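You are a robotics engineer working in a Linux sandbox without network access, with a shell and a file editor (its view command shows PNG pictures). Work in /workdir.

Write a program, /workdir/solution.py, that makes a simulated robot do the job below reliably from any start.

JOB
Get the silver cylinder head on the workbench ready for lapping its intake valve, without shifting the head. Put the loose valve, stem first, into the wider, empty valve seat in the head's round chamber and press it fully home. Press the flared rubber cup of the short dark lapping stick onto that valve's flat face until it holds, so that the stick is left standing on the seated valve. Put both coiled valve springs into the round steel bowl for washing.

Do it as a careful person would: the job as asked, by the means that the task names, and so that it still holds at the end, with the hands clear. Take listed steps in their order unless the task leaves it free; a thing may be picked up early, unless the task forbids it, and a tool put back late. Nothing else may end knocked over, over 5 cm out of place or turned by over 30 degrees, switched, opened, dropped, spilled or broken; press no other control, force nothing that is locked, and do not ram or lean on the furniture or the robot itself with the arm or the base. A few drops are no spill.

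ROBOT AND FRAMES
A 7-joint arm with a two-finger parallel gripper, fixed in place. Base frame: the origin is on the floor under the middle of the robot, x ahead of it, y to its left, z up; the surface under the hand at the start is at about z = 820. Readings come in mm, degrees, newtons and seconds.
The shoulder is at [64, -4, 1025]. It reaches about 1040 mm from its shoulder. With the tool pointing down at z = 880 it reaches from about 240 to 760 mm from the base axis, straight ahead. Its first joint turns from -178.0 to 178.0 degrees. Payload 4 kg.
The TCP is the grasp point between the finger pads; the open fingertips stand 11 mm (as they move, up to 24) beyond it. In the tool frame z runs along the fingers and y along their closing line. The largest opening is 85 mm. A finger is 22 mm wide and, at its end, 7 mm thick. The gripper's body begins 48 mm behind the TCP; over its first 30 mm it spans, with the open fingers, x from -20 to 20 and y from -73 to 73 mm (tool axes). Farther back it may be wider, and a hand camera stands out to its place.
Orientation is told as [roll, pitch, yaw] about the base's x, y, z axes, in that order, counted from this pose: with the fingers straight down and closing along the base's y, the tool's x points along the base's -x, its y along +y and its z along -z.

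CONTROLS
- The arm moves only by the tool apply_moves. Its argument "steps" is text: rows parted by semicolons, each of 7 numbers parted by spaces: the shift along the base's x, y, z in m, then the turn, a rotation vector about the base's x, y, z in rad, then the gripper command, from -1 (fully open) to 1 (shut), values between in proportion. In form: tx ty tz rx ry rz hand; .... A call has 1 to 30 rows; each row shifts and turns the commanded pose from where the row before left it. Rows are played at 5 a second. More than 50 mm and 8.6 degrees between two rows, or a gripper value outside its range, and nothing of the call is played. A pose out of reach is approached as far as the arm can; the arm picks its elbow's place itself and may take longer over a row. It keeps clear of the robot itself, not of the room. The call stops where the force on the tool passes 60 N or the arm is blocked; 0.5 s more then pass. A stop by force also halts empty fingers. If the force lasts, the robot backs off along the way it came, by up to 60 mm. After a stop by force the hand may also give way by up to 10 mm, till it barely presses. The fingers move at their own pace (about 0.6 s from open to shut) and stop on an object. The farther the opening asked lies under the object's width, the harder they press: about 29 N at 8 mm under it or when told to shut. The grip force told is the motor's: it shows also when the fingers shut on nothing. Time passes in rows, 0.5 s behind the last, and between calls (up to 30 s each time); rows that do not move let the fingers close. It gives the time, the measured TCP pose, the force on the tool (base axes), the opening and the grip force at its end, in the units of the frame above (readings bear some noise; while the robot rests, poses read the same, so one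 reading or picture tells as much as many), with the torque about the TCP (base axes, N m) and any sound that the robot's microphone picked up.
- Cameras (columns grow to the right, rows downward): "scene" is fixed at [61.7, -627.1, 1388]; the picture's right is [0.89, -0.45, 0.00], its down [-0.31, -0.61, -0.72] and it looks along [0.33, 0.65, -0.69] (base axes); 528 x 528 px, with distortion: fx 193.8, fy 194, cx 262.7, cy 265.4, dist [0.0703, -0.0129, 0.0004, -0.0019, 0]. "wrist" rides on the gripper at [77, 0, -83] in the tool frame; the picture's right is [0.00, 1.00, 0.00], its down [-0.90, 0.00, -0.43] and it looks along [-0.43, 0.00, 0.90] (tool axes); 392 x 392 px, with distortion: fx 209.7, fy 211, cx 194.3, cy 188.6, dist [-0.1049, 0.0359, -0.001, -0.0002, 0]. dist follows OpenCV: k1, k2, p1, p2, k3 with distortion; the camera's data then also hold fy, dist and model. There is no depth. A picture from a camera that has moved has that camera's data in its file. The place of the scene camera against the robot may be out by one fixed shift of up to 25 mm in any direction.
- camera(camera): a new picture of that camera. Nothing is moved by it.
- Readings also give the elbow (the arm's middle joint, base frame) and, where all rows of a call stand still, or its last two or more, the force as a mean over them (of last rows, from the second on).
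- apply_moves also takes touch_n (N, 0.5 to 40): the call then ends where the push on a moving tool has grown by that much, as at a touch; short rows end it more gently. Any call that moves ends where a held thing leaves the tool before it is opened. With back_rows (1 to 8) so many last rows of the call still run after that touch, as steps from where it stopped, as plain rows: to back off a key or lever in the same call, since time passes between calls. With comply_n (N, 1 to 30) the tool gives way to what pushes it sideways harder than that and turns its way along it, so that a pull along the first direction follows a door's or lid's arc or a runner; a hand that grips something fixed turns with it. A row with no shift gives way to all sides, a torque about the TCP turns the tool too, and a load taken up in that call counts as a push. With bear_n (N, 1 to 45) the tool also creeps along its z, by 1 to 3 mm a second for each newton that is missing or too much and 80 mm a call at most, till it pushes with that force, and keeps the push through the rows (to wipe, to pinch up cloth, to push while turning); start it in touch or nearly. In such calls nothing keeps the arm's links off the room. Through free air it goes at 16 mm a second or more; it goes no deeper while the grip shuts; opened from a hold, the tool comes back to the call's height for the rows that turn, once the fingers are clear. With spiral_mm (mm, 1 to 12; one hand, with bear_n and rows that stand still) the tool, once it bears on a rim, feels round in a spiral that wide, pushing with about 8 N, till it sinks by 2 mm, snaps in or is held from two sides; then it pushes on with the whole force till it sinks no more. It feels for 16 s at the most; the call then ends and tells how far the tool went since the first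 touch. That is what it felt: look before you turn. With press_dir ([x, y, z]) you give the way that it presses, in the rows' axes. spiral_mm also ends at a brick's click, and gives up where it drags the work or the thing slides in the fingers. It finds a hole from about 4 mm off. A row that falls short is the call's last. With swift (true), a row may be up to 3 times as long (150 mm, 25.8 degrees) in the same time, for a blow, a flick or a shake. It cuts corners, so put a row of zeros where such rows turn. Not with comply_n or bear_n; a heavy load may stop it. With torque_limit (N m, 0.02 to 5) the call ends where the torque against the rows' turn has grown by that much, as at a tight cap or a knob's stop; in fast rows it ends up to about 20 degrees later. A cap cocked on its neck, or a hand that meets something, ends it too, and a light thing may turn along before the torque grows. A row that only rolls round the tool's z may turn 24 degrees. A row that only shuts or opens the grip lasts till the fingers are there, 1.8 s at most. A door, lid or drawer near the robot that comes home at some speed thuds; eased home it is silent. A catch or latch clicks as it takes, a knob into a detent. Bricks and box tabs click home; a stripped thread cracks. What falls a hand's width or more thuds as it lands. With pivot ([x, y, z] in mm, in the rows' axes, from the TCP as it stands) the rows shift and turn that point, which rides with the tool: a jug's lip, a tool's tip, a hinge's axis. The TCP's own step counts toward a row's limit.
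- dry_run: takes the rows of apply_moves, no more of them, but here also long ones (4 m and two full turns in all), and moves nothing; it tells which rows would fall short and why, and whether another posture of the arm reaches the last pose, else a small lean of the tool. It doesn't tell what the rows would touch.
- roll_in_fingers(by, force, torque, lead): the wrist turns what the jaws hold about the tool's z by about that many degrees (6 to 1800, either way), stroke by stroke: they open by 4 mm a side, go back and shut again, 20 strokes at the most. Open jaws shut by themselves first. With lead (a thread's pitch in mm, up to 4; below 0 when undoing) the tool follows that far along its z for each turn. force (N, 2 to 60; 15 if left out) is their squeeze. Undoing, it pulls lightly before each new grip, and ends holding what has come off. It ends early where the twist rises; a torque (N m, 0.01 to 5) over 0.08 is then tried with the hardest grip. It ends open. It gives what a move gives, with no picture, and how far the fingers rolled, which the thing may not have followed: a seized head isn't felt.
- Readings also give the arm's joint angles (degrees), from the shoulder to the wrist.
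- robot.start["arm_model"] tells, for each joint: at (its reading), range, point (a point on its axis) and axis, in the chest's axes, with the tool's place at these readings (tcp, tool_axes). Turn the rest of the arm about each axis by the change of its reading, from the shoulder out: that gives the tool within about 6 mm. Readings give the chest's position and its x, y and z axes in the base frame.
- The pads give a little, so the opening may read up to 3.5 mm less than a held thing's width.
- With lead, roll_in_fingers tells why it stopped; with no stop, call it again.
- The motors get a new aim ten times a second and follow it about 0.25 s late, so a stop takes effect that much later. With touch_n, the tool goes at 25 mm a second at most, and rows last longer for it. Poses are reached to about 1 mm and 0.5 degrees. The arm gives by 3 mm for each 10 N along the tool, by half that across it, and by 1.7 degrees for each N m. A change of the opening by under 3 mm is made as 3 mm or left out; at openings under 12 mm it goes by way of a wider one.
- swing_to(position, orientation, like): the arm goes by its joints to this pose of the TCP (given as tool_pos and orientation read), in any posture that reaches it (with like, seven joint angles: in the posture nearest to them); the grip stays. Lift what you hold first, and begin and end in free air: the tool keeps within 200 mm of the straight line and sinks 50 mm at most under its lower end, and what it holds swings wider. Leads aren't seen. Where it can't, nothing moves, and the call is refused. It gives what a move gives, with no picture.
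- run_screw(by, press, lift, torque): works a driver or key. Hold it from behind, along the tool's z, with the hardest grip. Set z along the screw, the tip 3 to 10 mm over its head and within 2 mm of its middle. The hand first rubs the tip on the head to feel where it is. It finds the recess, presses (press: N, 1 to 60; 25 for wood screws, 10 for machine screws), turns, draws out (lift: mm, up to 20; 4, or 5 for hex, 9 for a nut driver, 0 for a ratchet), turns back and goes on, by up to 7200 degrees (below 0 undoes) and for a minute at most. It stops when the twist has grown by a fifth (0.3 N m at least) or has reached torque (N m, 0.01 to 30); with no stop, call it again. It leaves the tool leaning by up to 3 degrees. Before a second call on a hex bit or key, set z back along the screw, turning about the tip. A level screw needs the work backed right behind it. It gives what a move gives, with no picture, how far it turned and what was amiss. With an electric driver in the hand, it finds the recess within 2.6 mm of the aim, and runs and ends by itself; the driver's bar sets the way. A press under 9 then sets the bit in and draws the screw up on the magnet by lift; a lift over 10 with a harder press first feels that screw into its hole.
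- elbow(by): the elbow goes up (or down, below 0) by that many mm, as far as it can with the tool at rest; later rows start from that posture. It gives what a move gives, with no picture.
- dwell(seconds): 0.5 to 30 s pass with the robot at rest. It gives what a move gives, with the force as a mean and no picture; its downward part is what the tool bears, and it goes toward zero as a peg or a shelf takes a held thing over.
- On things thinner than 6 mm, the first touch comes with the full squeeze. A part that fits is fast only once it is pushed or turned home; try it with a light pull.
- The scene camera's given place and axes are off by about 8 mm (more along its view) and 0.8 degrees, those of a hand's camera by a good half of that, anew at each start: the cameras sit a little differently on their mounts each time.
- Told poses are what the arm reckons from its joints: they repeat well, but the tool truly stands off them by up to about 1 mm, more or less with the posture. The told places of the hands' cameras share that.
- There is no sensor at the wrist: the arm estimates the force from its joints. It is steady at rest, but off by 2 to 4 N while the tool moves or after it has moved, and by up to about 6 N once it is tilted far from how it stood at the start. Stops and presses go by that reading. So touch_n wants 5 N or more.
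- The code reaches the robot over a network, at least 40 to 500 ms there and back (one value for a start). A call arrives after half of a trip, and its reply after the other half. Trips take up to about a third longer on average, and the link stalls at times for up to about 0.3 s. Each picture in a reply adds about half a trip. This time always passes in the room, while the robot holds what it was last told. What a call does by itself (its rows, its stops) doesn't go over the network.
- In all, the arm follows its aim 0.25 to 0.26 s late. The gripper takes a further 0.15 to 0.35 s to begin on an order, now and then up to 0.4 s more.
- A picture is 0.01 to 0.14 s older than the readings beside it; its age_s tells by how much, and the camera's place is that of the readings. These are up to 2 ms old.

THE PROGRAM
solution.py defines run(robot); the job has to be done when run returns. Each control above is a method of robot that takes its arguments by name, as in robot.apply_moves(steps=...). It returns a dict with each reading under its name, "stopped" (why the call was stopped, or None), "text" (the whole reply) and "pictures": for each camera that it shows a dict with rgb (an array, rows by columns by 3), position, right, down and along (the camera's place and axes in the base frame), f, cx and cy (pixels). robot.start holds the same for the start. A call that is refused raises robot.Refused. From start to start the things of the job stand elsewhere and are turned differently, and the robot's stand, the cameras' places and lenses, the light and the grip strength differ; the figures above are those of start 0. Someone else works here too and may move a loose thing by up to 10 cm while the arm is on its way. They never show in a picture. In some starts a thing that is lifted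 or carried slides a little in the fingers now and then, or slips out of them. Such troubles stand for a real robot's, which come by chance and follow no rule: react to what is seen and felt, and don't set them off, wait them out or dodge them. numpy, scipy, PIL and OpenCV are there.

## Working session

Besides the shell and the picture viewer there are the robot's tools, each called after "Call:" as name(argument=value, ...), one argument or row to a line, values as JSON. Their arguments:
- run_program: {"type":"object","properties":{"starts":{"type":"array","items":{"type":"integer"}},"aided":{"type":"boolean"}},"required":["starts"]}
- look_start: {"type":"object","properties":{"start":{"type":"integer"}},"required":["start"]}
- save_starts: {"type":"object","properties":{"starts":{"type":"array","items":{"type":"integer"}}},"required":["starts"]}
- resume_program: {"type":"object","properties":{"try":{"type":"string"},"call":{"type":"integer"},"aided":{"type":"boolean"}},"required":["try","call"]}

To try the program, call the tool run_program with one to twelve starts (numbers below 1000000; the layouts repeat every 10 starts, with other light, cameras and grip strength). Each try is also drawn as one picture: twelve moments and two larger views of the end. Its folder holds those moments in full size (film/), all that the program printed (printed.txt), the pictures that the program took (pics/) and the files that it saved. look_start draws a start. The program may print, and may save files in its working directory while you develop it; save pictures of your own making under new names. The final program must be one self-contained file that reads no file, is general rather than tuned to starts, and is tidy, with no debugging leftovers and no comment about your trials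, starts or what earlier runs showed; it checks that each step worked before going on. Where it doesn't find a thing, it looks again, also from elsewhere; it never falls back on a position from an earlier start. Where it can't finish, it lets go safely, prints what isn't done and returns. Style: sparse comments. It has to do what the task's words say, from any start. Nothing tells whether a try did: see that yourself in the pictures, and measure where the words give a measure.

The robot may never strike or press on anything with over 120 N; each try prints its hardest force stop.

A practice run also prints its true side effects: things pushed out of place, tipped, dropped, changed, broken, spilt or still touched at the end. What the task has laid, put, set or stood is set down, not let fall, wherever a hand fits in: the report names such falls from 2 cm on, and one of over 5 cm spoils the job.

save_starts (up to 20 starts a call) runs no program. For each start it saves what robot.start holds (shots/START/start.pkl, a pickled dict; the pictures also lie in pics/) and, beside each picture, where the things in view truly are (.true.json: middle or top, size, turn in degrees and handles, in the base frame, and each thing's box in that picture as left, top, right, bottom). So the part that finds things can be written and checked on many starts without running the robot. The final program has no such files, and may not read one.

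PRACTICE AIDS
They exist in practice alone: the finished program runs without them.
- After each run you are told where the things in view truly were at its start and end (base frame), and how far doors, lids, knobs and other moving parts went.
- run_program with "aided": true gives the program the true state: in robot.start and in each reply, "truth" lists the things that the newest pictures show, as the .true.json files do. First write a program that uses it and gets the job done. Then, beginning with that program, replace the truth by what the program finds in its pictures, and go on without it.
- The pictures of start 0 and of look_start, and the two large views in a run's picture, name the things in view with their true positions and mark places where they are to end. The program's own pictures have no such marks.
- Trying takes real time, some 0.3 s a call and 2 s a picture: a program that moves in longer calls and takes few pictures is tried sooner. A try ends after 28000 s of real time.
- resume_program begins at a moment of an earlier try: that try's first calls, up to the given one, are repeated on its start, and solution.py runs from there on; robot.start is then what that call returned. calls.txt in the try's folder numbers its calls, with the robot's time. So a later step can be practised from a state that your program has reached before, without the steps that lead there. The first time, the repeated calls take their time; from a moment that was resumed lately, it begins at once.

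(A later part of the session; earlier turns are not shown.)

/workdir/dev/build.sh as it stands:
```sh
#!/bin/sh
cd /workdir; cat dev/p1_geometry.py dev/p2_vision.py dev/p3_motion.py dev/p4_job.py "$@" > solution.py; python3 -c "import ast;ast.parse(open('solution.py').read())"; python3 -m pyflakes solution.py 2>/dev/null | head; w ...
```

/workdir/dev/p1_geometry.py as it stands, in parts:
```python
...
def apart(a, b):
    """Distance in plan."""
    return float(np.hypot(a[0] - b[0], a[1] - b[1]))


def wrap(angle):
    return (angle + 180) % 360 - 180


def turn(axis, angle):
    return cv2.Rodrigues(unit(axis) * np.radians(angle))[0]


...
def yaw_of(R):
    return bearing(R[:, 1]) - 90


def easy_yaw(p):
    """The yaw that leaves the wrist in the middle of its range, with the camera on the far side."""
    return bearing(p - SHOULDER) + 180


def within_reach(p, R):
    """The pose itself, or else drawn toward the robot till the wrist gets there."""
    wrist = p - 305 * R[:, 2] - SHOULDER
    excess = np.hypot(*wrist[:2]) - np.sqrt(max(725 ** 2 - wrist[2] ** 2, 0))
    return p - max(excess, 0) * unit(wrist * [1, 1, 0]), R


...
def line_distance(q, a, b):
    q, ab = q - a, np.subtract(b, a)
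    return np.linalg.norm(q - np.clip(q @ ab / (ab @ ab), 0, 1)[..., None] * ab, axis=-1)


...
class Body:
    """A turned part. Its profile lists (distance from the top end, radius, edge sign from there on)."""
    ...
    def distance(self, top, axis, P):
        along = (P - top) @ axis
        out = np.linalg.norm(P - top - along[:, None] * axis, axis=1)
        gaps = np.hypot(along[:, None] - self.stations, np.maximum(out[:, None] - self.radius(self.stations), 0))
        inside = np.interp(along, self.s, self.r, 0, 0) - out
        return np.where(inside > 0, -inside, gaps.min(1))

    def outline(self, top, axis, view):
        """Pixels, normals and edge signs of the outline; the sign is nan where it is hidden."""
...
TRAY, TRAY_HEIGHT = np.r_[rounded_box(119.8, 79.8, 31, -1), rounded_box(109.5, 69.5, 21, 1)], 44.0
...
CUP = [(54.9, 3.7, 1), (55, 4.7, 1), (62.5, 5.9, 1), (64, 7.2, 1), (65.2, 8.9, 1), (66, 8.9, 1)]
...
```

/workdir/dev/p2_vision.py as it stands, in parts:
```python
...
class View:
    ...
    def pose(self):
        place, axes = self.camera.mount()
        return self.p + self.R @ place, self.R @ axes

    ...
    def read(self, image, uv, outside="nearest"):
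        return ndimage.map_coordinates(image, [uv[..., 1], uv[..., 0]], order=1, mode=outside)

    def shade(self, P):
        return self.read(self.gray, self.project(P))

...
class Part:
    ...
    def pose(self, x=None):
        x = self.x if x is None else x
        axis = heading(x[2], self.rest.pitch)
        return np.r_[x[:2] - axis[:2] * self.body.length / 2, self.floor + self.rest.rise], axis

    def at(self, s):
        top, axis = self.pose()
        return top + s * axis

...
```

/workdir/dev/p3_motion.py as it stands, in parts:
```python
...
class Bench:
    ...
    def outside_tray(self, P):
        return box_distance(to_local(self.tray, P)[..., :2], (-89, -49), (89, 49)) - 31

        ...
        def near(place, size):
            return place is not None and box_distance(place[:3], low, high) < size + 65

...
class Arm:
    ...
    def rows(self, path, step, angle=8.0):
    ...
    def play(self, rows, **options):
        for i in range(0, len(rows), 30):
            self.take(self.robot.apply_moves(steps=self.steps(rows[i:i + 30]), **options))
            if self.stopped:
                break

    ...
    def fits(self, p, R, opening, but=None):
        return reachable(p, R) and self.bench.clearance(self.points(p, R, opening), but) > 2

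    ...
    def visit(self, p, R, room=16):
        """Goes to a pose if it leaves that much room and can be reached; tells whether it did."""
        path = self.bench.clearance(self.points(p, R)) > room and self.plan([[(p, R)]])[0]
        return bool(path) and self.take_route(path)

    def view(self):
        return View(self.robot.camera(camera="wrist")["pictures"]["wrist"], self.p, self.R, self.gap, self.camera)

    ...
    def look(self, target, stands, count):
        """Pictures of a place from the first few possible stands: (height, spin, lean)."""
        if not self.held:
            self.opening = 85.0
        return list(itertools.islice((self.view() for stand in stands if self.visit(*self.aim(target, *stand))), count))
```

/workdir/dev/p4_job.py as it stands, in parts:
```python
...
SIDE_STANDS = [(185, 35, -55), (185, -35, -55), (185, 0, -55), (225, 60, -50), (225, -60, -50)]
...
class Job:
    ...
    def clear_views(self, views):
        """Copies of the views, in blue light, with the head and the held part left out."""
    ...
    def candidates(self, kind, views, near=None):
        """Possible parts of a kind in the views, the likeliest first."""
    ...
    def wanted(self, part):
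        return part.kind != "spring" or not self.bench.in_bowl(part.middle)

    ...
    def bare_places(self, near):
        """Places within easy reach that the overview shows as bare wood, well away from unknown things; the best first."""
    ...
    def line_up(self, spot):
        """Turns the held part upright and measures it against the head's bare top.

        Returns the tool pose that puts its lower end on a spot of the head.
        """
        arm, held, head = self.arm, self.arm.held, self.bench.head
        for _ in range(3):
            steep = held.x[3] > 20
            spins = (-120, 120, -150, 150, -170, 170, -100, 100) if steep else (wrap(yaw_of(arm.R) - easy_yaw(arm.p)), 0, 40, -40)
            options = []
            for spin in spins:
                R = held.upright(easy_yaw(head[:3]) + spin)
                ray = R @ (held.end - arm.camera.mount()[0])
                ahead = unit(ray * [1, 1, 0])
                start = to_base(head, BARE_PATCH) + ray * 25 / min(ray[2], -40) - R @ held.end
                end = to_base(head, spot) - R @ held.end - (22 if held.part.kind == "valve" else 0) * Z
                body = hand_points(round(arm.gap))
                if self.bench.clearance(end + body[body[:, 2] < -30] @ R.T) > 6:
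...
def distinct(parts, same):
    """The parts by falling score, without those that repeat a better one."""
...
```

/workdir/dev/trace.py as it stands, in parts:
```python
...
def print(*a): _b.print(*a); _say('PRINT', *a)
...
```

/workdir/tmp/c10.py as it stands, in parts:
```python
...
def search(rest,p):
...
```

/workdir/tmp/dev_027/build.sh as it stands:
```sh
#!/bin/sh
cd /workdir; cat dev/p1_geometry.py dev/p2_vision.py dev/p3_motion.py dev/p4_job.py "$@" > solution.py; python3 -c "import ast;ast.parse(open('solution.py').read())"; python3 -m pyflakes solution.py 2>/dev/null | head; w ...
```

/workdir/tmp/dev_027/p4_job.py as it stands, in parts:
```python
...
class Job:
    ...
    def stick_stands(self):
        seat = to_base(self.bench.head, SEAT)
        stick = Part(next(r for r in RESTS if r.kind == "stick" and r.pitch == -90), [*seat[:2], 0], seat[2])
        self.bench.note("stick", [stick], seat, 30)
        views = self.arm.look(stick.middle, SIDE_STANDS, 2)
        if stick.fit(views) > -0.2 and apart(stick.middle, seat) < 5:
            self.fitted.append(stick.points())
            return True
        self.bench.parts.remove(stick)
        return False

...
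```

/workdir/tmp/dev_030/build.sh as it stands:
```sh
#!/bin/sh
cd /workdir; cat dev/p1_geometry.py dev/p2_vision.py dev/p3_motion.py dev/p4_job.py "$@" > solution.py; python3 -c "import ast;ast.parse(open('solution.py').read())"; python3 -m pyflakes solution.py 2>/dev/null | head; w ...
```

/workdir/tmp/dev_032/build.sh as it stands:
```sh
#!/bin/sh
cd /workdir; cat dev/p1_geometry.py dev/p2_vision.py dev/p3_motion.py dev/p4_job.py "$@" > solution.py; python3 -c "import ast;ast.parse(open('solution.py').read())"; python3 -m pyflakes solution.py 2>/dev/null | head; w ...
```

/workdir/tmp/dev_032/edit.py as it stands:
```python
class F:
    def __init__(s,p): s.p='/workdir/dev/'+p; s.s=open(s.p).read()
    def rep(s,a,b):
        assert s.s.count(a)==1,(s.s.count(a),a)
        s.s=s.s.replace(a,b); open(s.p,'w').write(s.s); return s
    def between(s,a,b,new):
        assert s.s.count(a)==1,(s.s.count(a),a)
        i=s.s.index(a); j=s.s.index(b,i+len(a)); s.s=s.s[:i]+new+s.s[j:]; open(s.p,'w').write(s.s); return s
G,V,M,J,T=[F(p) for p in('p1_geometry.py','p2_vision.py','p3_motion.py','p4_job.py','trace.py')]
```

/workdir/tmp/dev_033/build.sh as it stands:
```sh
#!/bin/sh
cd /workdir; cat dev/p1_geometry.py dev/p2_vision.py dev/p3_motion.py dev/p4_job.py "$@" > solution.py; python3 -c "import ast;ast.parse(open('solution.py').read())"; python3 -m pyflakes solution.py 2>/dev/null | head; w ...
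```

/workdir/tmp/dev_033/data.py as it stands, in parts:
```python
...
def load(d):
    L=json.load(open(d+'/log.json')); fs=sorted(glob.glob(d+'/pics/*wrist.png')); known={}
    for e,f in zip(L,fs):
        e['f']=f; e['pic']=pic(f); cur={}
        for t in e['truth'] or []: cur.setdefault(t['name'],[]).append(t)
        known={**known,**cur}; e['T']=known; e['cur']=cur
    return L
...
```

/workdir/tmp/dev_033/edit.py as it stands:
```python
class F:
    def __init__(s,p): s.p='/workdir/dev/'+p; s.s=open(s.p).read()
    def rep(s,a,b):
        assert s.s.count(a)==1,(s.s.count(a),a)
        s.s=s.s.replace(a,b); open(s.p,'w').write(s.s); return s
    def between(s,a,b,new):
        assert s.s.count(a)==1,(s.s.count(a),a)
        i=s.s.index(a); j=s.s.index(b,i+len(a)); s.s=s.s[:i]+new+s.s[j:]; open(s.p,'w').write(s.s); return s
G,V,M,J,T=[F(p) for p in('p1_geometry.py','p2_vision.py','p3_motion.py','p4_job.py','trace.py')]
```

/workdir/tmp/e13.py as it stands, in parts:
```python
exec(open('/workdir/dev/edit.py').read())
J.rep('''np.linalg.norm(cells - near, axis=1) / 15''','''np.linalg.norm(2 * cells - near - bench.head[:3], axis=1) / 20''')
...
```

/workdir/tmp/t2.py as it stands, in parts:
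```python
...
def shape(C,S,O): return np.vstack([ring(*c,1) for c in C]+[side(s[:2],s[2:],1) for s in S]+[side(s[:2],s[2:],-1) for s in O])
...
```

```bash
cd /workdir && awk 'length>120 {print FILENAME":"FNR": "$0}' dev/p[1-4]*.py
```

```text
dev/p1_geometry.py:268: TULIP = [(0, 12.4, 1), (1.2, 12.4, 1), (3.2, 10.3, 1), (4.2, 7.5, 1), (5.5, 5, 1), (7.5, 3.6, 1), (10, 3, 1), (13, 2.5, 1)]
dev/p1_geometry.py:282:          Rest("stick", Body([(1.2, 3.4, -1), (15.3, 3.4, -1), (15.4, 1.9, 0), (54.9, 1.9, 1)] + CUP[1:]), 5.8, 2.7, 8.3, 0.46),
dev/p2_vision.py:125:                 J = np.stack([((outline(x + d, view)[0] - uv) * normal).sum(1) / 0.02 for d in 0.02 * np.eye(len(x))], 1)
dev/p2_vision.py:178:         np.add.at(kernel, (p.imag.astype(int), p.real.astype(int)), (shape[:, 2] + 1j * shape[:, 3]) * spin * shape[:, 4])
dev/p2_vision.py:227:         shares = [np.average(view.gray, weights=mask) for mask, view in masks if (mask * view.open).sum() > 0.5 * mask.sum()]
dev/p2_vision.py:265:         fits += [optimize.minimize(misfit, x, method="Nelder-Mead", options={"initial_simplex": x + simplex, "maxfev": 200})
dev/p2_vision.py:301:         for s, flip, lean, roll in itertools.product((grip, 30, 43), (0, 180), (0, -12, 12, -25, 25, -40, 40), (0, -12, 12)):
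dev/p3_motion.py:64:             gaps.append(line_distance(np.c_[self.outside_tray(P), P[:, 2] - self.z], (-17, 2), (-5, TRAY_HEIGHT - 3)) - 3)
dev/p3_motion.py:65:         gaps += [part.body.distance(*part.pose(), P) for part in self.parts if part is not but and near(part.middle, 40)]
dev/p3_motion.py:148:         self.play(self.rows([within_reach(np.r_[self.p[:2], z], turn(Z, a) @ self.R) for z, a in zip(heights, turns)], 30))
dev/p3_motion.py:216:         """The pose at a height over the bench from which the camera sees the target, above the fingers in its picture."""
dev/p4_job.py:6: HEAD_STANDS = [(210, 0, -25), (140, 0, -40), (160, -80, -20), (160, 80, -20), (170, 0, 0), (160, 40, -45), (160, -40, -45)]
dev/p4_job.py:122:                     springs = [p for p in self.candidates("spring", views, pose) if p.score > 0 and apart(p.middle, pose) < 62]
dev/p4_job.py:203:         parts = [part for part in self.candidates(kind, self.clear_views(views)) if part.score > -0.15 and self.wanted(part)
dev/p4_job.py:214:         for part in distinct([p for p in parts if p.score > 0.3 and self.wanted(p)], lambda a, b: apart(a.middle, b.middle) < 60)[:2]:
dev/p4_job.py:233:             changes = [self.arm.view().since(old, self.bench.head[2]) for old in self.overview if self.arm.visit(old.p, old.R)]
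dev/p4_job.py:249:         """Places within easy reach that the overview shows as bare wood, well away from unknown things; the best first."""
dev/p4_job.py:259:         merit = 1.5 * np.minimum(bare, 70) + np.minimum(safe, 130) - np.linalg.norm(2 * cells - near - bench.head[:3], axis=1) / 20
dev/p4_job.py:354:                 if ahead > 1 and all(arm.fits(q, R, 0) for q in [*np.linspace(p + sink * Z / 3, over, 4), over + 40 * Z]):
dev/p4_job.py:421:         for (rank, place), spin in itertools.product(enumerate(self.bare_places(held.part.middle)), range(-150, 151, 30)):
dev/p4_job.py:443:             spins = (-120, 120, -150, 150, -170, 170, -100, 100) if steep else (wrap(yaw_of(arm.R) - easy_yaw(arm.p)), 0, 40, -40)
dev/p4_job.py:545:         shades = [view.shade(lines) / np.percentile(view.shade(top), 75) for view in self.arm.look(stick.middle, SIDE_STANDS, 2)]
```

```bash
cd /workdir && mkdir -p tmp/dev_036 && cp dev/p[1-4]*.py tmp/dev_036/ && python3 - <<'EOF'
exec(open('dev/edit.py').read())
G.rep('(7.5, 3.6, 1), (10, 3, 1), (13, 2.5, 1)]','(7.5, 3.6, 1), (10, 3, 1),\n         (13, 2.5, 1)]')
G.rep('Body([(1.2, 3.4, -1), (15.3, 3.4, -1), (15.4, 1.9, 0), (54.9, 1.9, 1)] + CUP[1:])','Body(GLINT + CUP[1:])')
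G.rep('CUP = [','GLINT = [(1.2, 3.4, -1), (15.3, 3.4, -1), (15.4, 1.9, 0), (54.9, 1.9, 1)]\nCUP = [')
V.rep('''                J = np.stack([((outline(x + d, view)[0] - uv) * normal).sum(1) / 0.02 for d in 0.02 * np.eye(len(x))], 1)
''','''                moved = [outline(x + d, view)[0] - uv for d in 0.02 * np.eye(len(x))]
                J = (np.array(moved) * normal).sum(2).T / 0.02
''')
V.rep('''        np.add.at(kernel, (p.imag.astype(int), p.real.astype(int)), (shape[:, 2] + 1j * shape[:, 3]) * spin * shape[:, 4])
''','''        normals = (shape[:, 2] + 1j * shape[:, 3]) * spin * shape[:, 4]
        np.add.at(kernel, (p.imag.astype(int), p.real.astype(int)), normals)
''')
V.rep('for mask, view in masks if (mask * view.open).sum()','for mask, view in masks\n                  if (mask * view.open).sum()')
V.rep('''optimize.minimize(misfit, x, method="Nelder-Mead", options={"initial_simplex": x + simplex, "maxfev": 200})
''','''optimize.minimize(misfit, x, method="Nelder-Mead",
                                   options={"initial_simplex": x + simplex, "maxfev": 200})
''')
V.rep('''        for s, flip, lean, roll in itertools.product((grip, 30, 43), (0, 180), (0, -12, 12, -25, 25, -40, 40), (0, -12, 12)):
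''','''        leans = (0, -12, 12, -25, 25, -40, 40)
        for s, flip, lean, roll in itertools.product((grip, 30, 43), (0, 180), leans, (0, -12, 12)):
''')
M.rep('''            gaps.append(line_distance(np.c_[self.outside_tray(P), P[:, 2] - self.z], (-17, 2), (-5, TRAY_HEIGHT - 3)) - 3)
        gaps += [part.body.distance(*part.pose(), P) for part in self.parts if part is not but and near(part.middle, 40)]
''','''            out = self.outside_tray(P)
            gaps.append(line_distance(np.c_[out, P[:, 2] - self.z], (-17, 2), (-5, TRAY_HEIGHT - 3)) - 3)
        gaps += [part.body.distance(*part.pose(), P) for part in self.parts
                 if part is not but and near(part.middle, 40)]
''')
M.rep('''        self.play(self.rows([within_reach(np.r_[self.p[:2], z], turn(Z, a) @ self.R) for z, a in zip(heights, turns)], 30))
''','''        path = [within_reach(np.r_[self.p[:2], z], turn(Z, a) @ self.R) for z, a in zip(heights, turns)]
        self.play(self.rows(path, 30))
''')
M.rep('"""The pose at a height over the bench from which the camera sees the target, above the fingers in its picture."""','"""The pose at a height over the bench from which the camera sees the target clear of the fingers."""')
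J.rep('(170, 0, 0), (160, 40, -45), (160, -40, -45)]','(170, 0, 0), (160, 40, -45),\n               (160, -40, -45)]')
J.rep('for p in self.candidates("spring", views, pose) if p.score > 0 and apart(p.middle, pose) < 62]','for p in self.candidates("spring", views, pose)\n                               if p.score > 0 and apart(p.middle, pose) < 62]')
J.rep('''        parts = [part for part in self.candidates(kind, self.clear_views(views)) if part.score > -0.15 and self.wanted(part)
                 and not any(other.kind == kind and apart(other.middle, part.middle) < 15 for other in self.checked)]
''','''        done = [other.middle for other in self.checked if other.kind == kind]
        parts = [part for part in self.candidates(kind, self.clear_views(views))
                 if part.score > -0.15 and self.wanted(part) and all(apart(part.middle, place) >= 15 for place in done)]
''')
J.rep('''        for part in distinct([p for p in parts if p.score > 0.3 and self.wanted(p)], lambda a, b: apart(a.middle, b.middle) < 60)[:2]:
''','''        parts = [part for part in parts if part.score > 0.3 and self.wanted(part)]
        for part in distinct(parts, lambda a, b: apart(a.middle, b.middle) < 60)[:2]:
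''')
J.rep('for old in self.overview if self.arm.visit(old.p, old.R)]','for old in self.overview\n                       if self.arm.visit(old.p, old.R)]')
J.rep('"""Places within easy reach that the overview shows as bare wood, well away from unknown things; the best first."""','"""Places in easy reach that the overview shows as bare wood, away from unknown things; the best first."""')
J.rep('''        merit = 1.5 * np.minimum(bare, 70) + np.minimum(safe, 130) - np.linalg.norm(2 * cells - near - bench.head[:3], axis=1) / 20
''','''        detour = np.linalg.norm(2 * cells - near - bench.head[:3], axis=1)
        merit = 1.5 * np.minimum(bare, 70) + np.minimum(safe, 130) - detour / 20
''')
J.rep('''                if ahead > 1 and all(arm.fits(q, R, 0) for q in [*np.linspace(p + sink * Z / 3, over, 4), over + 40 * Z]):
''','''                approach = [*np.linspace(p + sink * Z / 3, over, 4), over + 40 * Z]
                if ahead > 1 and all(arm.fits(q, R, 0) for q in approach):
''')
J.rep('''        for (rank, place), spin in itertools.product(enumerate(self.bare_places(held.part.middle)), range(-150, 151, 30)):
''','''        places = self.bare_places(held.part.middle)
        for (rank, place), spin in itertools.product(enumerate(places), range(-150, 151, 30)):
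''')
J.rep('''            steep = held.x[3] > 20
            spins = (-120, 120, -150, 150, -170, 170, -100, 100) if steep else (wrap(yaw_of(arm.R) - easy_yaw(arm.p)), 0, 40, -40)
''','''            steep, present = held.x[3] > 20, wrap(yaw_of(arm.R) - easy_yaw(arm.p))
            spins = (-120, 120, -150, 150, -170, 170, -100, 100) if steep else (present, 0, 40, -40)
''')
J.rep('''        shades = [view.shade(lines) / np.percentile(view.shade(top), 75) for view in self.arm.look(stick.middle, SIDE_STANDS, 2)]
''','''        views = self.arm.look(stick.middle, SIDE_STANDS, 2)
        shades = [view.shade(lines) / np.percentile(view.shade(top), 75) for view in views]
''')
EOF
awk 'length>120 {print FILENAME":"FNR": "$0}' dev/p[1-4]*.py; dev/build.sh dev/trace.py
```

```text
1661 solution.py
```

```bash
cd /workdir && dev/build.sh && grep -n "truth\|open(\|_S\b" solution.py; tail -15 solution.py; mkdir -p tmp/dev_037 && cp dev/p[1-4]*.py solution.py tmp/dev_037/
```

```text
1558 solution.py
    for part in sorted(parts, key=lambda p: -p.score):
        if not any(same(part, other) for other in kept):
            kept.append(part)
    return kept


def run(robot):
    job = Job(robot)
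    head = job.attempt(job.find_head, 2)
    valve = head and job.attempt(job.seat_valve, 4)
    stick = valve and job.attempt(job.stand_stick, 4)
    springs = head and job.attempt(job.wash_springs, 5)
    undone = [what for what, done in (("seating the valve", valve), ("standing the stick on the valve", stick),
                                      ("putting both springs into the bowl", springs)) if not done]
    print("Not done: " + ", ".join(undone) if undone else "All done.")
```

Call:
run_program(
  starts=[300,301,302,303,304,305,306,307,308,309],
)

```text
start 300: the program ran to its end; ended at 460 s after 271 calls; force stops 0; side effects: none; picture: runs/037_start300/film.png
truly, at the start (base frame, mm): intake valve middle [571.0, -403.0, 827.0], turned 105.0 degrees; valve spring middle [390.0, -620.0, 840.0], turned 90.0 degrees; steel wash bowl middle [309.0, -171.0, 850.0], turned -26.0 degrees; valve spring middle [378.0, -585.0, 840.0], turned 130.0 degrees
truly, at the end (base frame, mm): intake valve middle [523.0, -243.0, 868.0], turned 23.0 degrees; valve spring middle [329.0, -181.0, 842.0], turned 79.0 degrees; steel wash bowl middle [309.0, -171.0, 850.0], turned -26.0 degrees; valve spring middle [300.0, -166.0, 842.0], turned 109.0 degrees; oil can middle [280.0, 50.0, 913.0], turned -110.0 degrees; lapping stick middle [523.0, -244.0, 935.0], turned 94.0 degrees; exhaust valve middle [523.0, -217.0, 867.0], turned -180.0 degrees; cylinder head middle [534.0, -235.0, 865.0], turned -180.0 degrees; wire brush middle [492.0, 9.0, 828.0], turned 70.0 degrees; spring retainer middle [390.0, -500.0, 826.0], turned 90.0 degrees; spring retainer middle [420.0, -530.0, 826.0], turned 90.0 degrees; valve paste tube middle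 [620.0, -80.0, 829.0], turned 115.0 degrees
truly, parts that move: left workbench drawer slides from 0 (shut) to 320 (open) mm: 0 at the start, 0 to 0 on the way, 0 at the end
All done.

start 301: the program ran to its end; ended at 461 s after 251 calls; force stops 0; side effects: none; picture: runs/037_start301/film.png
truly, at the start (base frame, mm): intake valve middle [688.0, 190.0, 827.0], turned 150.0 degrees; valve spring middle [714.0, -92.0, 840.0], turned 135.0 degrees; steel wash bowl middle [393.0, 21.0, 850.0], turned 74.0 degrees; valve spring middle [681.0, -76.0, 840.0], turned 175.0 degrees; spring retainer middle [629.0, -7.0, 826.0], turned 135.0 degrees; exhaust valve middle [524.0, 287.0, 867.0], turned -135.0 degrees; steel valve tray middle [679.0, -42.0, 842.0], turned 141.0 degrees; spring retainer middle [672.0, -7.0, 826.0], turned 135.0 degrees; cylinder head middle [544.0, 282.0, 865.0], turned -135.0 degrees; oil can middle [163.0, 304.0, 913.0], turned -65.0 degrees
truly, at the end (base frame, mm): valve spring middle [373.0, 22.0, 842.0], turned 148.0 degrees; steel wash bowl middle [393.0, 21.0, 850.0], turned 74.0 degrees; valve spring middle [414.0, 22.0, 842.0], turned -174.0 degrees; spring retainer middle [629.0, -7.0, 826.0], turned 135.0 degrees; lapping stick middle [542.0, 268.0, 935.0], turned 139.0 degrees; steel valve tray middle [679.0, -42.0, 842.0], turned 141.0 degrees; spring retainer middle [672.0, -7.0, 826.0], turned 135.0 degrees; oil can middle [163.0, 304.0, 913.0], turned -65.0 degrees; cylinder head middle [544.0, 282.0, 865.0], turned -135.0 degrees
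truly, parts that move: left workbench drawer slides from 0 (shut) to 320 (open) mm: 0 at the start, 0 to 0 on the way, 0 at the end
All done.

start 302: the program ran to its end; ended at 400 s after 250 calls; force stops 0; side effects: none; picture: runs/037_start302/film.png
truly, at the start (base frame, mm): intake valve middle [688.0, 190.0, 827.0], turned 150.0 degrees; valve spring middle [714.0, -92.0, 840.0], turned 135.0 degrees; steel wash bowl middle [395.0, 109.0, 850.0], turned -69.0 degrees; valve spring middle [681.0, -76.0, 840.0], turned 175.0 degrees; oil can middle [162.0, 304.0, 913.0], turned -65.0 degrees; exhaust valve middle [524.0, 287.0, 867.0], turned -135.0 degrees; cylinder head middle [544.0, 282.0, 865.0], turned -135.0 degrees; wire brush middle [341.0, 424.0, 828.0], turned 115.0 degrees
truly, at the end (base frame, mm): intake valve middle [542.0, 268.0, 867.0], turned 78.0 degrees; valve spring middle [377.0, 100.0, 842.0], turned -177.0 degrees; steel wash bowl middle [395.0, 109.0, 850.0], turned -69.0 degrees; valve spring middle [405.0, 110.0, 842.0], turned -147.0 degrees; lapping stick middle [542.0, 268.0, 935.0], turned 141.0 degrees; exhaust valve middle [524.0, 287.0, 867.0], turned -135.0 degrees; cylinder head middle [544.0, 282.0, 865.0], turned -135.0 degrees; oil can middle [162.0, 304.0, 913.0], turned -65.0 degrees; spring retainer middle [629.0, -7.0, 826.0], turned 135.0 degrees; spring retainer middle [672.0, -7.0, 826.0], turned 135.0 degrees; steel valve tray middle [679.0, -42.0, 842.0], turned 141.0 degrees; wire brush middle [341.0, 424.0, 828.0], turned 115.0 degrees
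truly, parts that move: left workbench drawer slides from 0 (shut) to 320 (open) mm: 0 at the start, 0 to 0 on the way, 0 at the end
All done.

start 303: the program ran to its end; ended at 501 s after 266 calls; force stops 0; side effects: none; picture: runs/037_start303/film.png
truly, at the start (base frame, mm): intake valve middle [724.0, 225.0, 827.0], turned 150.0 degrees; valve spring middle [750.0, -57.0, 840.0], turned 135.0 degrees; steel wash bowl middle [441.0, 149.0, 850.0], turned -130.0 degrees; valve spring middle [716.0, -40.0, 840.0], turned 175.0 degrees
truly, at the end (base frame, mm): intake valve middle [578.0, 304.0, 867.0], turned 81.0 degrees; valve spring middle [423.0, 139.0, 842.0], turned 162.0 degrees; steel wash bowl middle [441.0, 149.0, 850.0], turned -130.0 degrees; valve spring middle [458.0, 160.0, 842.0], turned -159.0 degrees; lapping stick middle [577.0, 304.0, 935.0], turned 141.0 degrees; exhaust valve middle [559.0, 322.0, 867.0], turned -135.0 degrees; cylinder head middle [579.0, 317.0, 865.0], turned -135.0 degrees; spring retainer middle [665.0, 28.0, 826.0], turned 135.0 degrees; oil can middle [198.0, 340.0, 913.0], turned -65.0 degrees; spring retainer middle [707.0, 28.0, 826.0], turned 135.0 degrees; steel valve tray middle [714.0, -7.0, 842.0], turned 141.0 degrees; wire brush middle [377.0, 460.0, 828.0], turned 115.0 degrees
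All done.

start 304: the program ran to its end; ended at 440 s after 255 calls; force stops 0; side effects: none; picture: runs/037_start304/film.png
truly, at the start (base frame, mm): intake valve middle [571.0, -353.0, 827.0], turned 105.0 degrees; valve spring middle [390.0, -570.0, 840.0], turned 90.0 degrees; steel wash bowl middle [318.0, -165.0, 850.0], turned 111.0 degrees; valve spring middle [378.0, -535.0, 840.0], turned 130.0 degrees; spring retainer middle [390.0, -450.0, 826.0], turned 90.0 degrees; steel valve tray middle [400.0, -510.0, 842.0], turned 96.0 degrees
truly, at the end (base frame, mm): intake valve middle [523.0, -193.0, 868.0], turned 31.0 degrees; valve spring middle [310.0, -161.0, 842.0], turned 126.0 degrees; steel wash bowl middle [318.0, -165.0, 850.0], turned 111.0 degrees; valve spring middle [337.0, -176.0, 842.0], turned -173.0 degrees; lapping stick middle [523.0, -193.0, 935.0], turned 96.0 degrees; oil can middle [280.0, 100.0, 913.0], turned -110.0 degrees; exhaust valve middle [523.0, -167.0, 867.0], turned -180.0 degrees; cylinder head middle [534.0, -185.0, 865.0], turned -180.0 degrees; spring retainer middle [390.0, -450.0, 826.0], turned 90.0 degrees; wire brush middle [492.0, 59.0, 828.0], turned 70.0 degrees; spring retainer middle [420.0, -480.0, 826.0], turned 90.0 degrees; steel valve tray middle [400.0, -510.0, 842.0], turned 96.0 degrees; valve paste tube middle [620.0, -30.0, 829.0], turned 115.0 degrees
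truly, parts that move: left workbench drawer slides from 0 (shut) to 320 (open) mm: 0 at the start, 0 to 0 on the way, 0 at the end
All done.

start 305: the program ran to its end; ended at 447 s after 255 calls; force stops 0; side effects: none; picture: runs/037_start305/film.png
truly, at the start (base frame, mm): intake valve middle [571.0, -353.0, 827.0], turned 105.0 degrees; valve spring middle [390.0, -570.0, 840.0], turned 90.0 degrees; steel wash bowl middle [279.0, -233.0, 850.0], turned -128.0 degrees; valve spring middle [378.0, -535.0, 840.0], turned 130.0 degrees; exhaust valve middle [523.0, -167.0, 867.0], turned -180.0 degrees; cylinder head middle [534.0, -185.0, 865.0], turned -180.0 degrees; tube cap middle [628.0, -59.0, 830.0], turned 115.0 degrees; valve paste tube middle [620.0, -30.0, 829.0], turned 115.0 degrees; oil can middle [280.0, 100.0, 913.0], turned -110.0 degrees; spring retainer middle [390.0, -450.0, 826.0], turned 90.0 degrees; wire brush middle [492.0, 59.0, 828.0], turned 70.0 degrees; lapping stick middle [700.0, -330.0, 853.0], turned 90.0 degrees; spring retainer middle [420.0, -480.0, 826.0], turned 90.0 degrees; steel valve tray middle [400.0, -510.0, 842.0], turned 96.0 degrees
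truly, at the end (base frame, mm): intake valve middle [523.0, -193.0, 867.0], turned 32.0 degrees; valve spring middle [267.0, -212.0, 842.0], turned 114.0 degrees; steel wash bowl middle [279.0, -233.0, 850.0], turned -128.0 degrees; valve spring middle [284.0, -241.0, 842.0], turned 172.0 degrees; lapping stick middle [523.0, -193.0, 935.0], turned 96.0 degrees; exhaust valve middle [523.0, -167.0, 867.0], turned -180.0 degrees; oil can middle [280.0, 100.0, 913.0], turned -110.0 degrees; spring retainer middle [390.0, -450.0, 826.0], turned 90.0 degrees; cylinder head middle [534.0, -185.0, 865.0], turned -180.0 degrees; spring retainer middle [420.0, -480.0, 826.0], turned 90.0 degrees; steel valve tray middle [400.0, -510.0, 842.0], turned 96.0 degrees
truly, parts that move: left workbench drawer slides from 0 (shut) to 320 (open) mm: 0 at the start, 0 to 0 on the way, 0 at the end
All done.

start 306: the program ran to its end; ended at 558 s after 305 calls; force stops 0; side effects: none; picture: runs/037_start306/film.png
truly, at the start (base frame, mm): intake valve middle [571.0, -353.0, 827.0], turned 105.0 degrees; valve spring middle [390.0, -570.0, 840.0], turned 90.0 degrees; steel wash bowl middle [332.0, -169.0, 850.0], turned -172.0 degrees; valve spring middle [378.0, -535.0, 840.0], turned 130.0 degrees; oil can middle [280.0, 100.0, 913.0], turned -110.0 degrees; exhaust valve middle [523.0, -167.0, 867.0], turned -180.0 degrees; cylinder head middle [534.0, -185.0, 865.0], turned -180.0 degrees; wire brush middle [492.0, 59.0, 828.0], turned 70.0 degrees; valve paste tube middle [620.0, -30.0, 829.0], turned 115.0 degrees
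truly, at the end (base frame, mm): intake valve middle [523.0, -193.0, 867.0], turned 24.0 degrees; valve spring middle [350.0, -179.0, 842.0], turned 126.0 degrees; steel wash bowl middle [332.0, -169.0, 850.0], turned -172.0 degrees; valve spring middle [314.0, -159.0, 842.0], turned 112.0 degrees; lapping stick middle [523.0, -194.0, 935.0], turned 96.0 degrees; exhaust valve middle [523.0, -167.0, 867.0], turned 180.0 degrees; oil can middle [280.0, 100.0, 913.0], turned -110.0 degrees; cylinder head middle [534.0, -185.0, 865.0], turned -180.0 degrees; spring retainer middle [390.0, -450.0, 826.0], turned 90.0 degrees; wire brush middle [492.0, 59.0, 828.0], turned 70.0 degrees; spring retainer middle [420.0, -480.0, 826.0], turned 90.0 degrees; steel valve tray middle [400.0, -510.0, 842.0], turned 96.0 degrees; tube cap middle [628.0, -59.0, 830.0], turned 115.0 degrees; valve paste tube middle [620.0, -30.0, 829.0], turned 115.0 degrees
truly, parts that move: left workbench drawer slides from 0 (shut) to 320 (open) mm: 0 at the start, 0 to 0 on the way, 0 at the end
seat_valve: the valve slipped out of the fingers
All done.

start 307: the program ran to its end; ended at 476 s after 256 calls; force stops 0; side effects: none; picture: runs/037_start307/film.png
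truly, at the start (base frame, mm): intake valve middle [571.0, -403.0, 827.0], turned 105.0 degrees; valve spring middle [390.0, -620.0, 840.0], turned 90.0 degrees; steel wash bowl middle [284.0, -297.0, 850.0], turned 35.0 degrees; valve spring middle [378.0, -585.0, 840.0], turned 130.0 degrees; spring retainer middle [390.0, -500.0, 826.0], turned 90.0 degrees; steel valve tray middle [400.0, -560.0, 842.0], turned 96.0 degrees
truly, at the end (base frame, mm): intake valve middle [523.0, -243.0, 867.0], turned 28.0 degrees; valve spring middle [276.0, -292.0, 842.0], turned 100.0 degrees; steel wash bowl middle [284.0, -297.0, 850.0], turned 35.0 degrees; valve spring middle [295.0, -316.0, 842.0], turned 168.0 degrees; lapping stick middle [523.0, -244.0, 935.0], turned 94.0 degrees; exhaust valve middle [523.0, -217.0, 867.0], turned -180.0 degrees; spring retainer middle [390.0, -500.0, 826.0], turned 90.0 degrees; oil can middle [280.0, 50.0, 913.0], turned -110.0 degrees; cylinder head middle [534.0, -235.0, 865.0], turned -180.0 degrees; spring retainer middle [420.0, -530.0, 826.0], turned 90.0 degrees; steel valve tray middle [400.0, -560.0, 842.0], turned 96.0 degrees
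All done.

start 308: the program ran to its end; ended at 421 s after 257 calls; force stops 0; side effects: none; picture: runs/037_start308/film.png
truly, at the start (base frame, mm): intake valve middle [571.0, -353.0, 827.0], turned 105.0 degrees; valve spring middle [390.0, -570.0, 840.0], turned 90.0 degrees; steel wash bowl middle [335.0, -229.0, 850.0], turned -90.0 degrees; valve spring middle [378.0, -535.0, 840.0], turned 130.0 degrees; exhaust valve middle [523.0, -167.0, 867.0], turned -180.0 degrees; cylinder head middle [534.0, -185.0, 865.0], turned -180.0 degrees; wire brush middle [492.0, 59.0, 828.0], turned 70.0 degrees; tube cap middle [628.0, -59.0, 830.0], turned 115.0 degrees; valve paste tube middle [620.0, -30.0, 829.0], turned 115.0 degrees; oil can middle [280.0, 100.0, 913.0], turned -110.0 degrees; lapping stick middle [700.0, -330.0, 853.0], turned 90.0 degrees
truly, at the end (base frame, mm): intake valve middle [523.0, -193.0, 868.0], turned 30.0 degrees; valve spring middle [317.0, -219.0, 842.0], turned 110.0 degrees; steel wash bowl middle [335.0, -229.0, 850.0], turned -90.0 degrees; valve spring middle [340.0, -238.0, 842.0], turned 179.0 degrees; lapping stick middle [523.0, -193.0, 935.0], turned 96.0 degrees; exhaust valve middle [523.0, -167.0, 867.0], turned -180.0 degrees; cylinder head middle [534.0, -185.0, 865.0], turned -180.0 degrees; spring retainer middle [390.0, -450.0, 826.0], turned 90.0 degrees; oil can middle [280.0, 100.0, 913.0], turned -110.0 degrees; spring retainer middle [420.0, -480.0, 826.0], turned 90.0 degrees; steel valve tray middle [400.0, -510.0, 842.0], turned 96.0 degrees; wire brush middle [492.0, 59.0, 828.0], turned 70.0 degrees; tube cap middle [628.0, -59.0, 830.0], turned 115.0 degrees
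truly, parts that move: left workbench drawer slides from 0 (shut) to 320 (open) mm: 0 at the start, 0 to 0 on the way, 0 at the end
All done.

start 309: the program ran to its end; ended at 1916 s after 1062 calls; force stops 0; side effects: none; picture: runs/037_start309/film.png
truly, at the start (base frame, mm): intake valve middle [688.0, 190.0, 827.0], turned 150.0 degrees; valve spring middle [714.0, -92.0, 840.0], turned 135.0 degrees; steel wash bowl middle [298.0, 114.0, 850.0], turned -72.0 degrees; valve spring middle [681.0, -76.0, 840.0], turned 175.0 degrees; spring retainer middle [629.0, -7.0, 826.0], turned 135.0 degrees; steel valve tray middle [679.0, -42.0, 842.0], turned 141.0 degrees; spring retainer middle [672.0, -7.0, 826.0], turned 135.0 degrees; torch middle [735.0, -283.0, 842.0], turned 150.0 degrees; cylinder head middle [544.0, 282.0, 865.0], turned -135.0 degrees
truly, at the end (base frame, mm): steel wash bowl middle [298.0, 114.0, 850.0], turned -72.0 degrees; torch middle [735.0, -283.0, 842.0], turned 150.0 degrees
truly, parts that move: left workbench drawer slides from 0 (shut) to 320 (open) mm: 0 at the start, 0 to 0 on the way, 0 at the end
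wash_springs: the spring is not to be found
wash_springs: the spring is not to be found
wash_springs: the spring is not to be found
wash_springs: the spring is not to be found
Not done: putting both springs into the bowl
```

View /workdir/runs/037_start309/film.png

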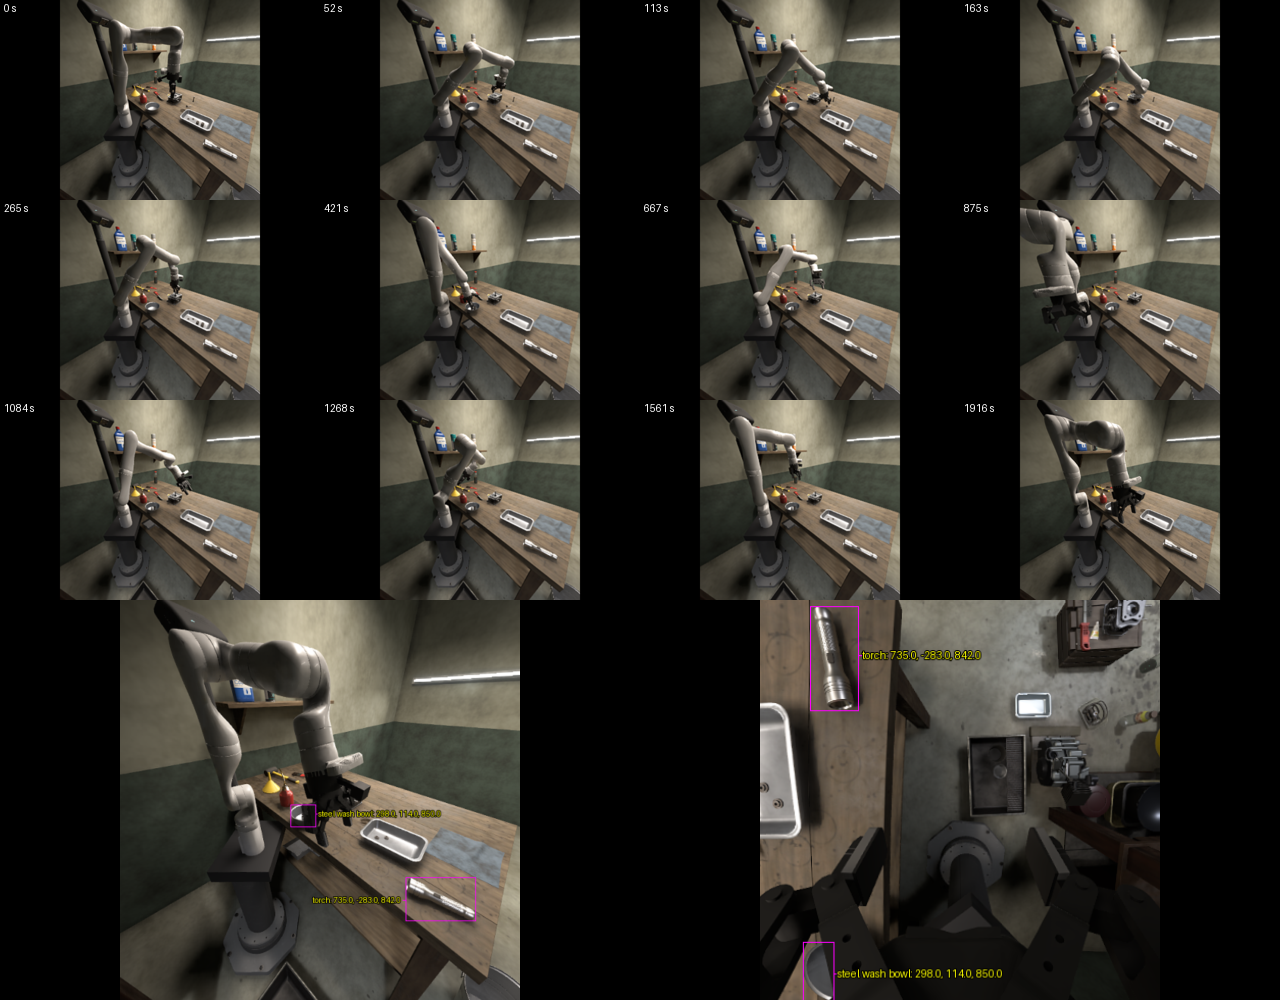

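```bash
cd /workdir && ls runs/037_start309 runs/037_start309/pics | head -20; ls runs/037_start309/pics/*wrist.png | wc -l; grep -n camera runs/037_start309/calls.txt | head -40 | cut -c1-100
```

```text
runs/037_start309:
calls.txt
film
film.png
pics
printed.txt
solution.py

runs/037_start309/pics:
000_scene.json
000_scene.png
000_wrist.json
000_wrist.png
007_wrist.json
007_wrist.png
011_wrist.json
011_wrist.png
016_wrist.json
016_wrist.png
021_wrist.json
236
5:5 14.1 s camera
9:9 18.6 s camera
13:13 23.0 s camera
17:17 27.4 s camera
21:21 36.6 s camera
25:25 40.9 s camera
29:29 46.2 s camera
33:33 53.9 s camera
37:37 59.1 s camera
41:41 64.4 s camera
45:45 71.3 s camera
49:49 80.5 s camera
53:53 96.3 s camera
57:57 101.9 s camera
61:61 111.0 s camera
74:74 131.7 s camera
76:76 133.2 s camera
78:78 134.7 s camera
119:119 185.1 s camera
133:133 216.2 s camera
137:137 221.9 s camera
141:141 229.7 s camera
154:154 248.4 s camera
156:156 249.9 s camera
158:158 251.4 s camera
170:170 271.4 s camera
174:174 277.9 s camera
178:178 282.7 s camera
182:182 286.7 s camera
186:186 304.5 s camera
190:190 310.1 s camera
197:197 337.1 s camera
209:209 357.1 s camera
217:217 371.5 s camera
221:221 375.5 s camera
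225:225 382.2 s camera
229:229 387.8 s camera
233:233 398.0 s camera
245:245 416.8 s camera
253:253 431.9 s camera
```

```bash
cd /workdir && ls runs/037_start309/pics/*wrist.png | sed -n 33,46p | xargs -n1 basename | tr '\n' ' '; python3 - <<'EOF'
import cv2,glob,numpy as np
fs=sorted(glob.glob('/workdir/runs/037_start309/pics/*wrist.png'),key=lambda f:int(f.split('/')[-1].split('_')[0]))
ims=[]
for f in [fs[i] for i in (34,35,36,39,40,41,42,43)]:
    im=cv2.imread(f); cv2.putText(im,f[-14:],(3,14),0,0.5,(0,255,255),1); ims.append(im)
cv2.imwrite('/workdir/tmp/a.png',np.vstack([np.hstack(ims[:4]),np.hstack(ims[4:])]))
EOF
```

```text
1055_wrist.png 1059_wrist.png 1065_wrist.png 1069_wrist.png 1074_wrist.png 1078_wrist.png 1082_wrist.png 1086_wrist.png 1090_wrist.png 1094_wrist.png 1098_wrist.png 1102_wrist.png 1106_wrist.png 1110_wrist.png 
```

View /workdir/tmp/a.png

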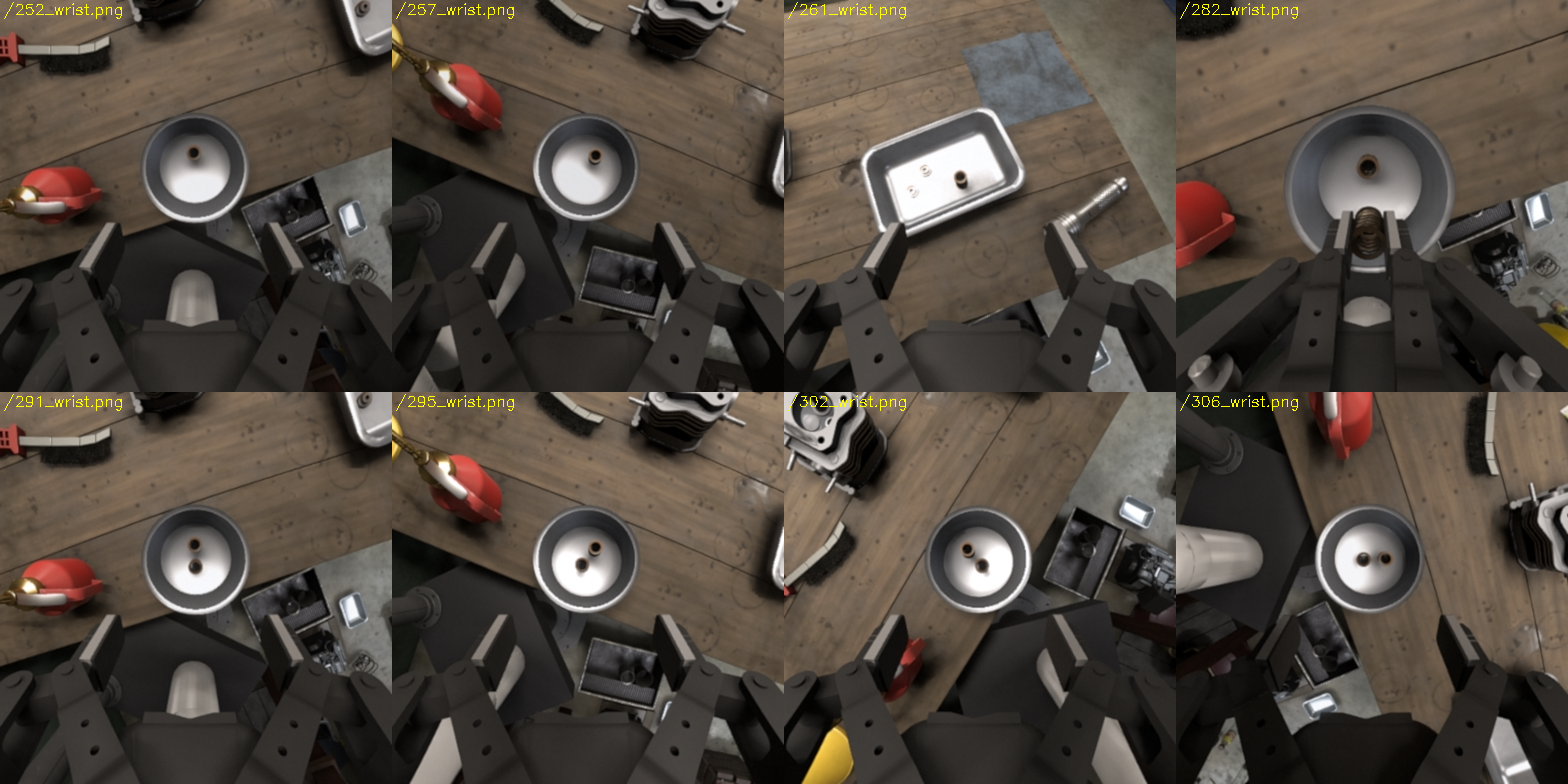

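```bash
cd /workdir && grep -n -A1 "def plausible" tmp/dev_0*/p4_job.py; grep -n "plausible" dev/p4_job.py; cat dev/off2.py | head -30; python3 - <<'EOF'
import re,glob,numpy as np
# how near the shoulder the bowl has stood, and false candidates near the robot
import json
S=np.array([64,-4]); ds=set()
for d in sorted(glob.glob('/workdir/runs/*')):
    try: L=json.load(open(d+'/log.json'))
    except Exception: continue
    for e in L:
        for t in e.get('truth') or []:
            if t['name']=='steel wash bowl': ds.add(int(np.hypot(*(np.array(t['centre'][:2])-S))))
print(sorted(ds)[:20])
EOF
```

```text
tmp/dev_032/p4_job.py:143:    def plausible(self, place):
tmp/dev_032/p4_job.py-144-        return 200 < apart(place, SHOULDER) < 950 and apart(place, self.bench.head) < 560
--
tmp/dev_033/p4_job.py:143:    def plausible(self, place):
tmp/dev_033/p4_job.py-144-        return 200 < apart(place, SHOULDER) < 950 and apart(place, self.bench.head) < 560
--
tmp/dev_036/p4_job.py:142:    def plausible(self, place):
tmp/dev_036/p4_job.py-143-        return 260 < apart(place, SHOULDER) < 950 and apart(place, self.bench.head) < 560
--
tmp/dev_037/p4_job.py:144:    def plausible(self, place):
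tmp/dev_037/p4_job.py-145-        return 260 < apart(place, SHOULDER) < 950 and apart(place, self.bench.head) < 560
144:    def plausible(self, place):
153:                possible = self.plausible(pose) and (rest.on_steel or part.floor == bench.z)
import sys,json,time,types; sys.path.insert(0,'/workdir/dev')
exec(open('/workdir/dev/p1_geometry.py').read()+open('/workdir/dev/p2_vision.py').read())
from data import *
np.set_printoptions(precision=2,suppress=True,linewidth=200)
M=Rot.from_matrix(np.array([[0,1,0],[-0.9026,0,-0.4305],[-0.4305,0,0.9026]]).T).as_matrix()
cal=json.load(open('/workdir/tmp/cal1.json'))
def mkcam(fix=None):
    c=Camera.__new__(Camera); c.place=np.array([77,0,-83.]); c.axes=M; c.fix=np.zeros(6) if fix is None else np.array(fix); return c
def mk(e,cam):
    w=e['pic']; A=Rot.from_matrix(np.array([w['right'],w['down'],w['along']]).T).as_matrix(); R=A@M.T
    v=View(w,np.array(w['position'])-R@[77,0,-83],R,e['gap'],cam); v.raw=w['rgb']; v.tag=e['tag']; v.e=e
    return v
def draw(v,pts=(),k=3,box=None,label=None):
    im=cv2.resize(v.raw[...,::-1].copy(),None,fx=k,fy=k,interpolation=cv2.INTER_CUBIC)
    for uv,col in pts:
        for p in np.reshape(uv,(-1,2)):
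            if np.abs(p).max()<2000: cv2.circle(im,tuple(int(a) for a in np.round(((p+0.5)*k-0.5)*16)),12,col,-1,cv2.LINE_AA,4)
    if box is not None:
        c,h=box; im=cv2.getRectSubPix(im,(2*h*k,2*h*k),tuple(float(a) for a in np.round((np.array(c)+.5)*k)+.5))
    if label: cv2.putText(im,label,(3,14),0,0.45,(0,255,255),1)
    return im
def sheet(ims,cols,out='/workdir/tmp/a.png'):
    ims=list(ims)
    while len(ims)%cols: ims.append(np.zeros_like(ims[0]))
    cv2.imwrite(out,np.vstack([np.hstack(ims[i:i+cols]) for i in range(0,len(ims),cols)]))
[261, 262, 292, 296, 300, 302, 309, 310, 314, 316, 328, 329, 343, 349, 351, 352, 365, 366, 367, 403]
```

```bash
cd /workdir; python3 - <<'EOF'
import re,glob,numpy as np
S=np.array([64,-4])
for d in sorted(glob.glob('/workdir/runs/03[0-5]*')):
    try: L=open(d+'/trace.txt').read().split('\n')
    except Exception: continue
    for i,l in enumerate(L):
        m=re.search(r' (inspect \w+|grasp <\w+/\w+|nudge <\w+/\w+) \[([^\]]*)\]',l)
        if m and '=' not in l[:14]:
            p=np.array(m[2].split(),float)[:2]
            if np.hypot(*(p-S))<260: print(d[-12:],int(np.hypot(*(p-S))),re.sub(r'\s+',' ',l)[:110])
EOF
```

```text
030_start211 204 1103.5 inspect valve [265.83 28.87 853.87]
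030_start216 235  737.9 inspect spring [ 116.32 -233.54 837.71]
032_start235 254  472.3 inspect stick [ 165.51 -237.38 826.74]
032_start235 257  812.7 inspect stick [ 166.53 -240.42 826.74]
032_start235 239  967.6 inspect stick [ 163.34 -221.76 826.74]
032_start237 251  194.6 inspect valve [ 113.21 -250.46 853.71]
034_start270 248  761.3 inspect spring [ 106.56 -248.34 837.65]
035_start287 250 1077.0 inspect spring [ 112.03 -249.61 830.1 ]
```

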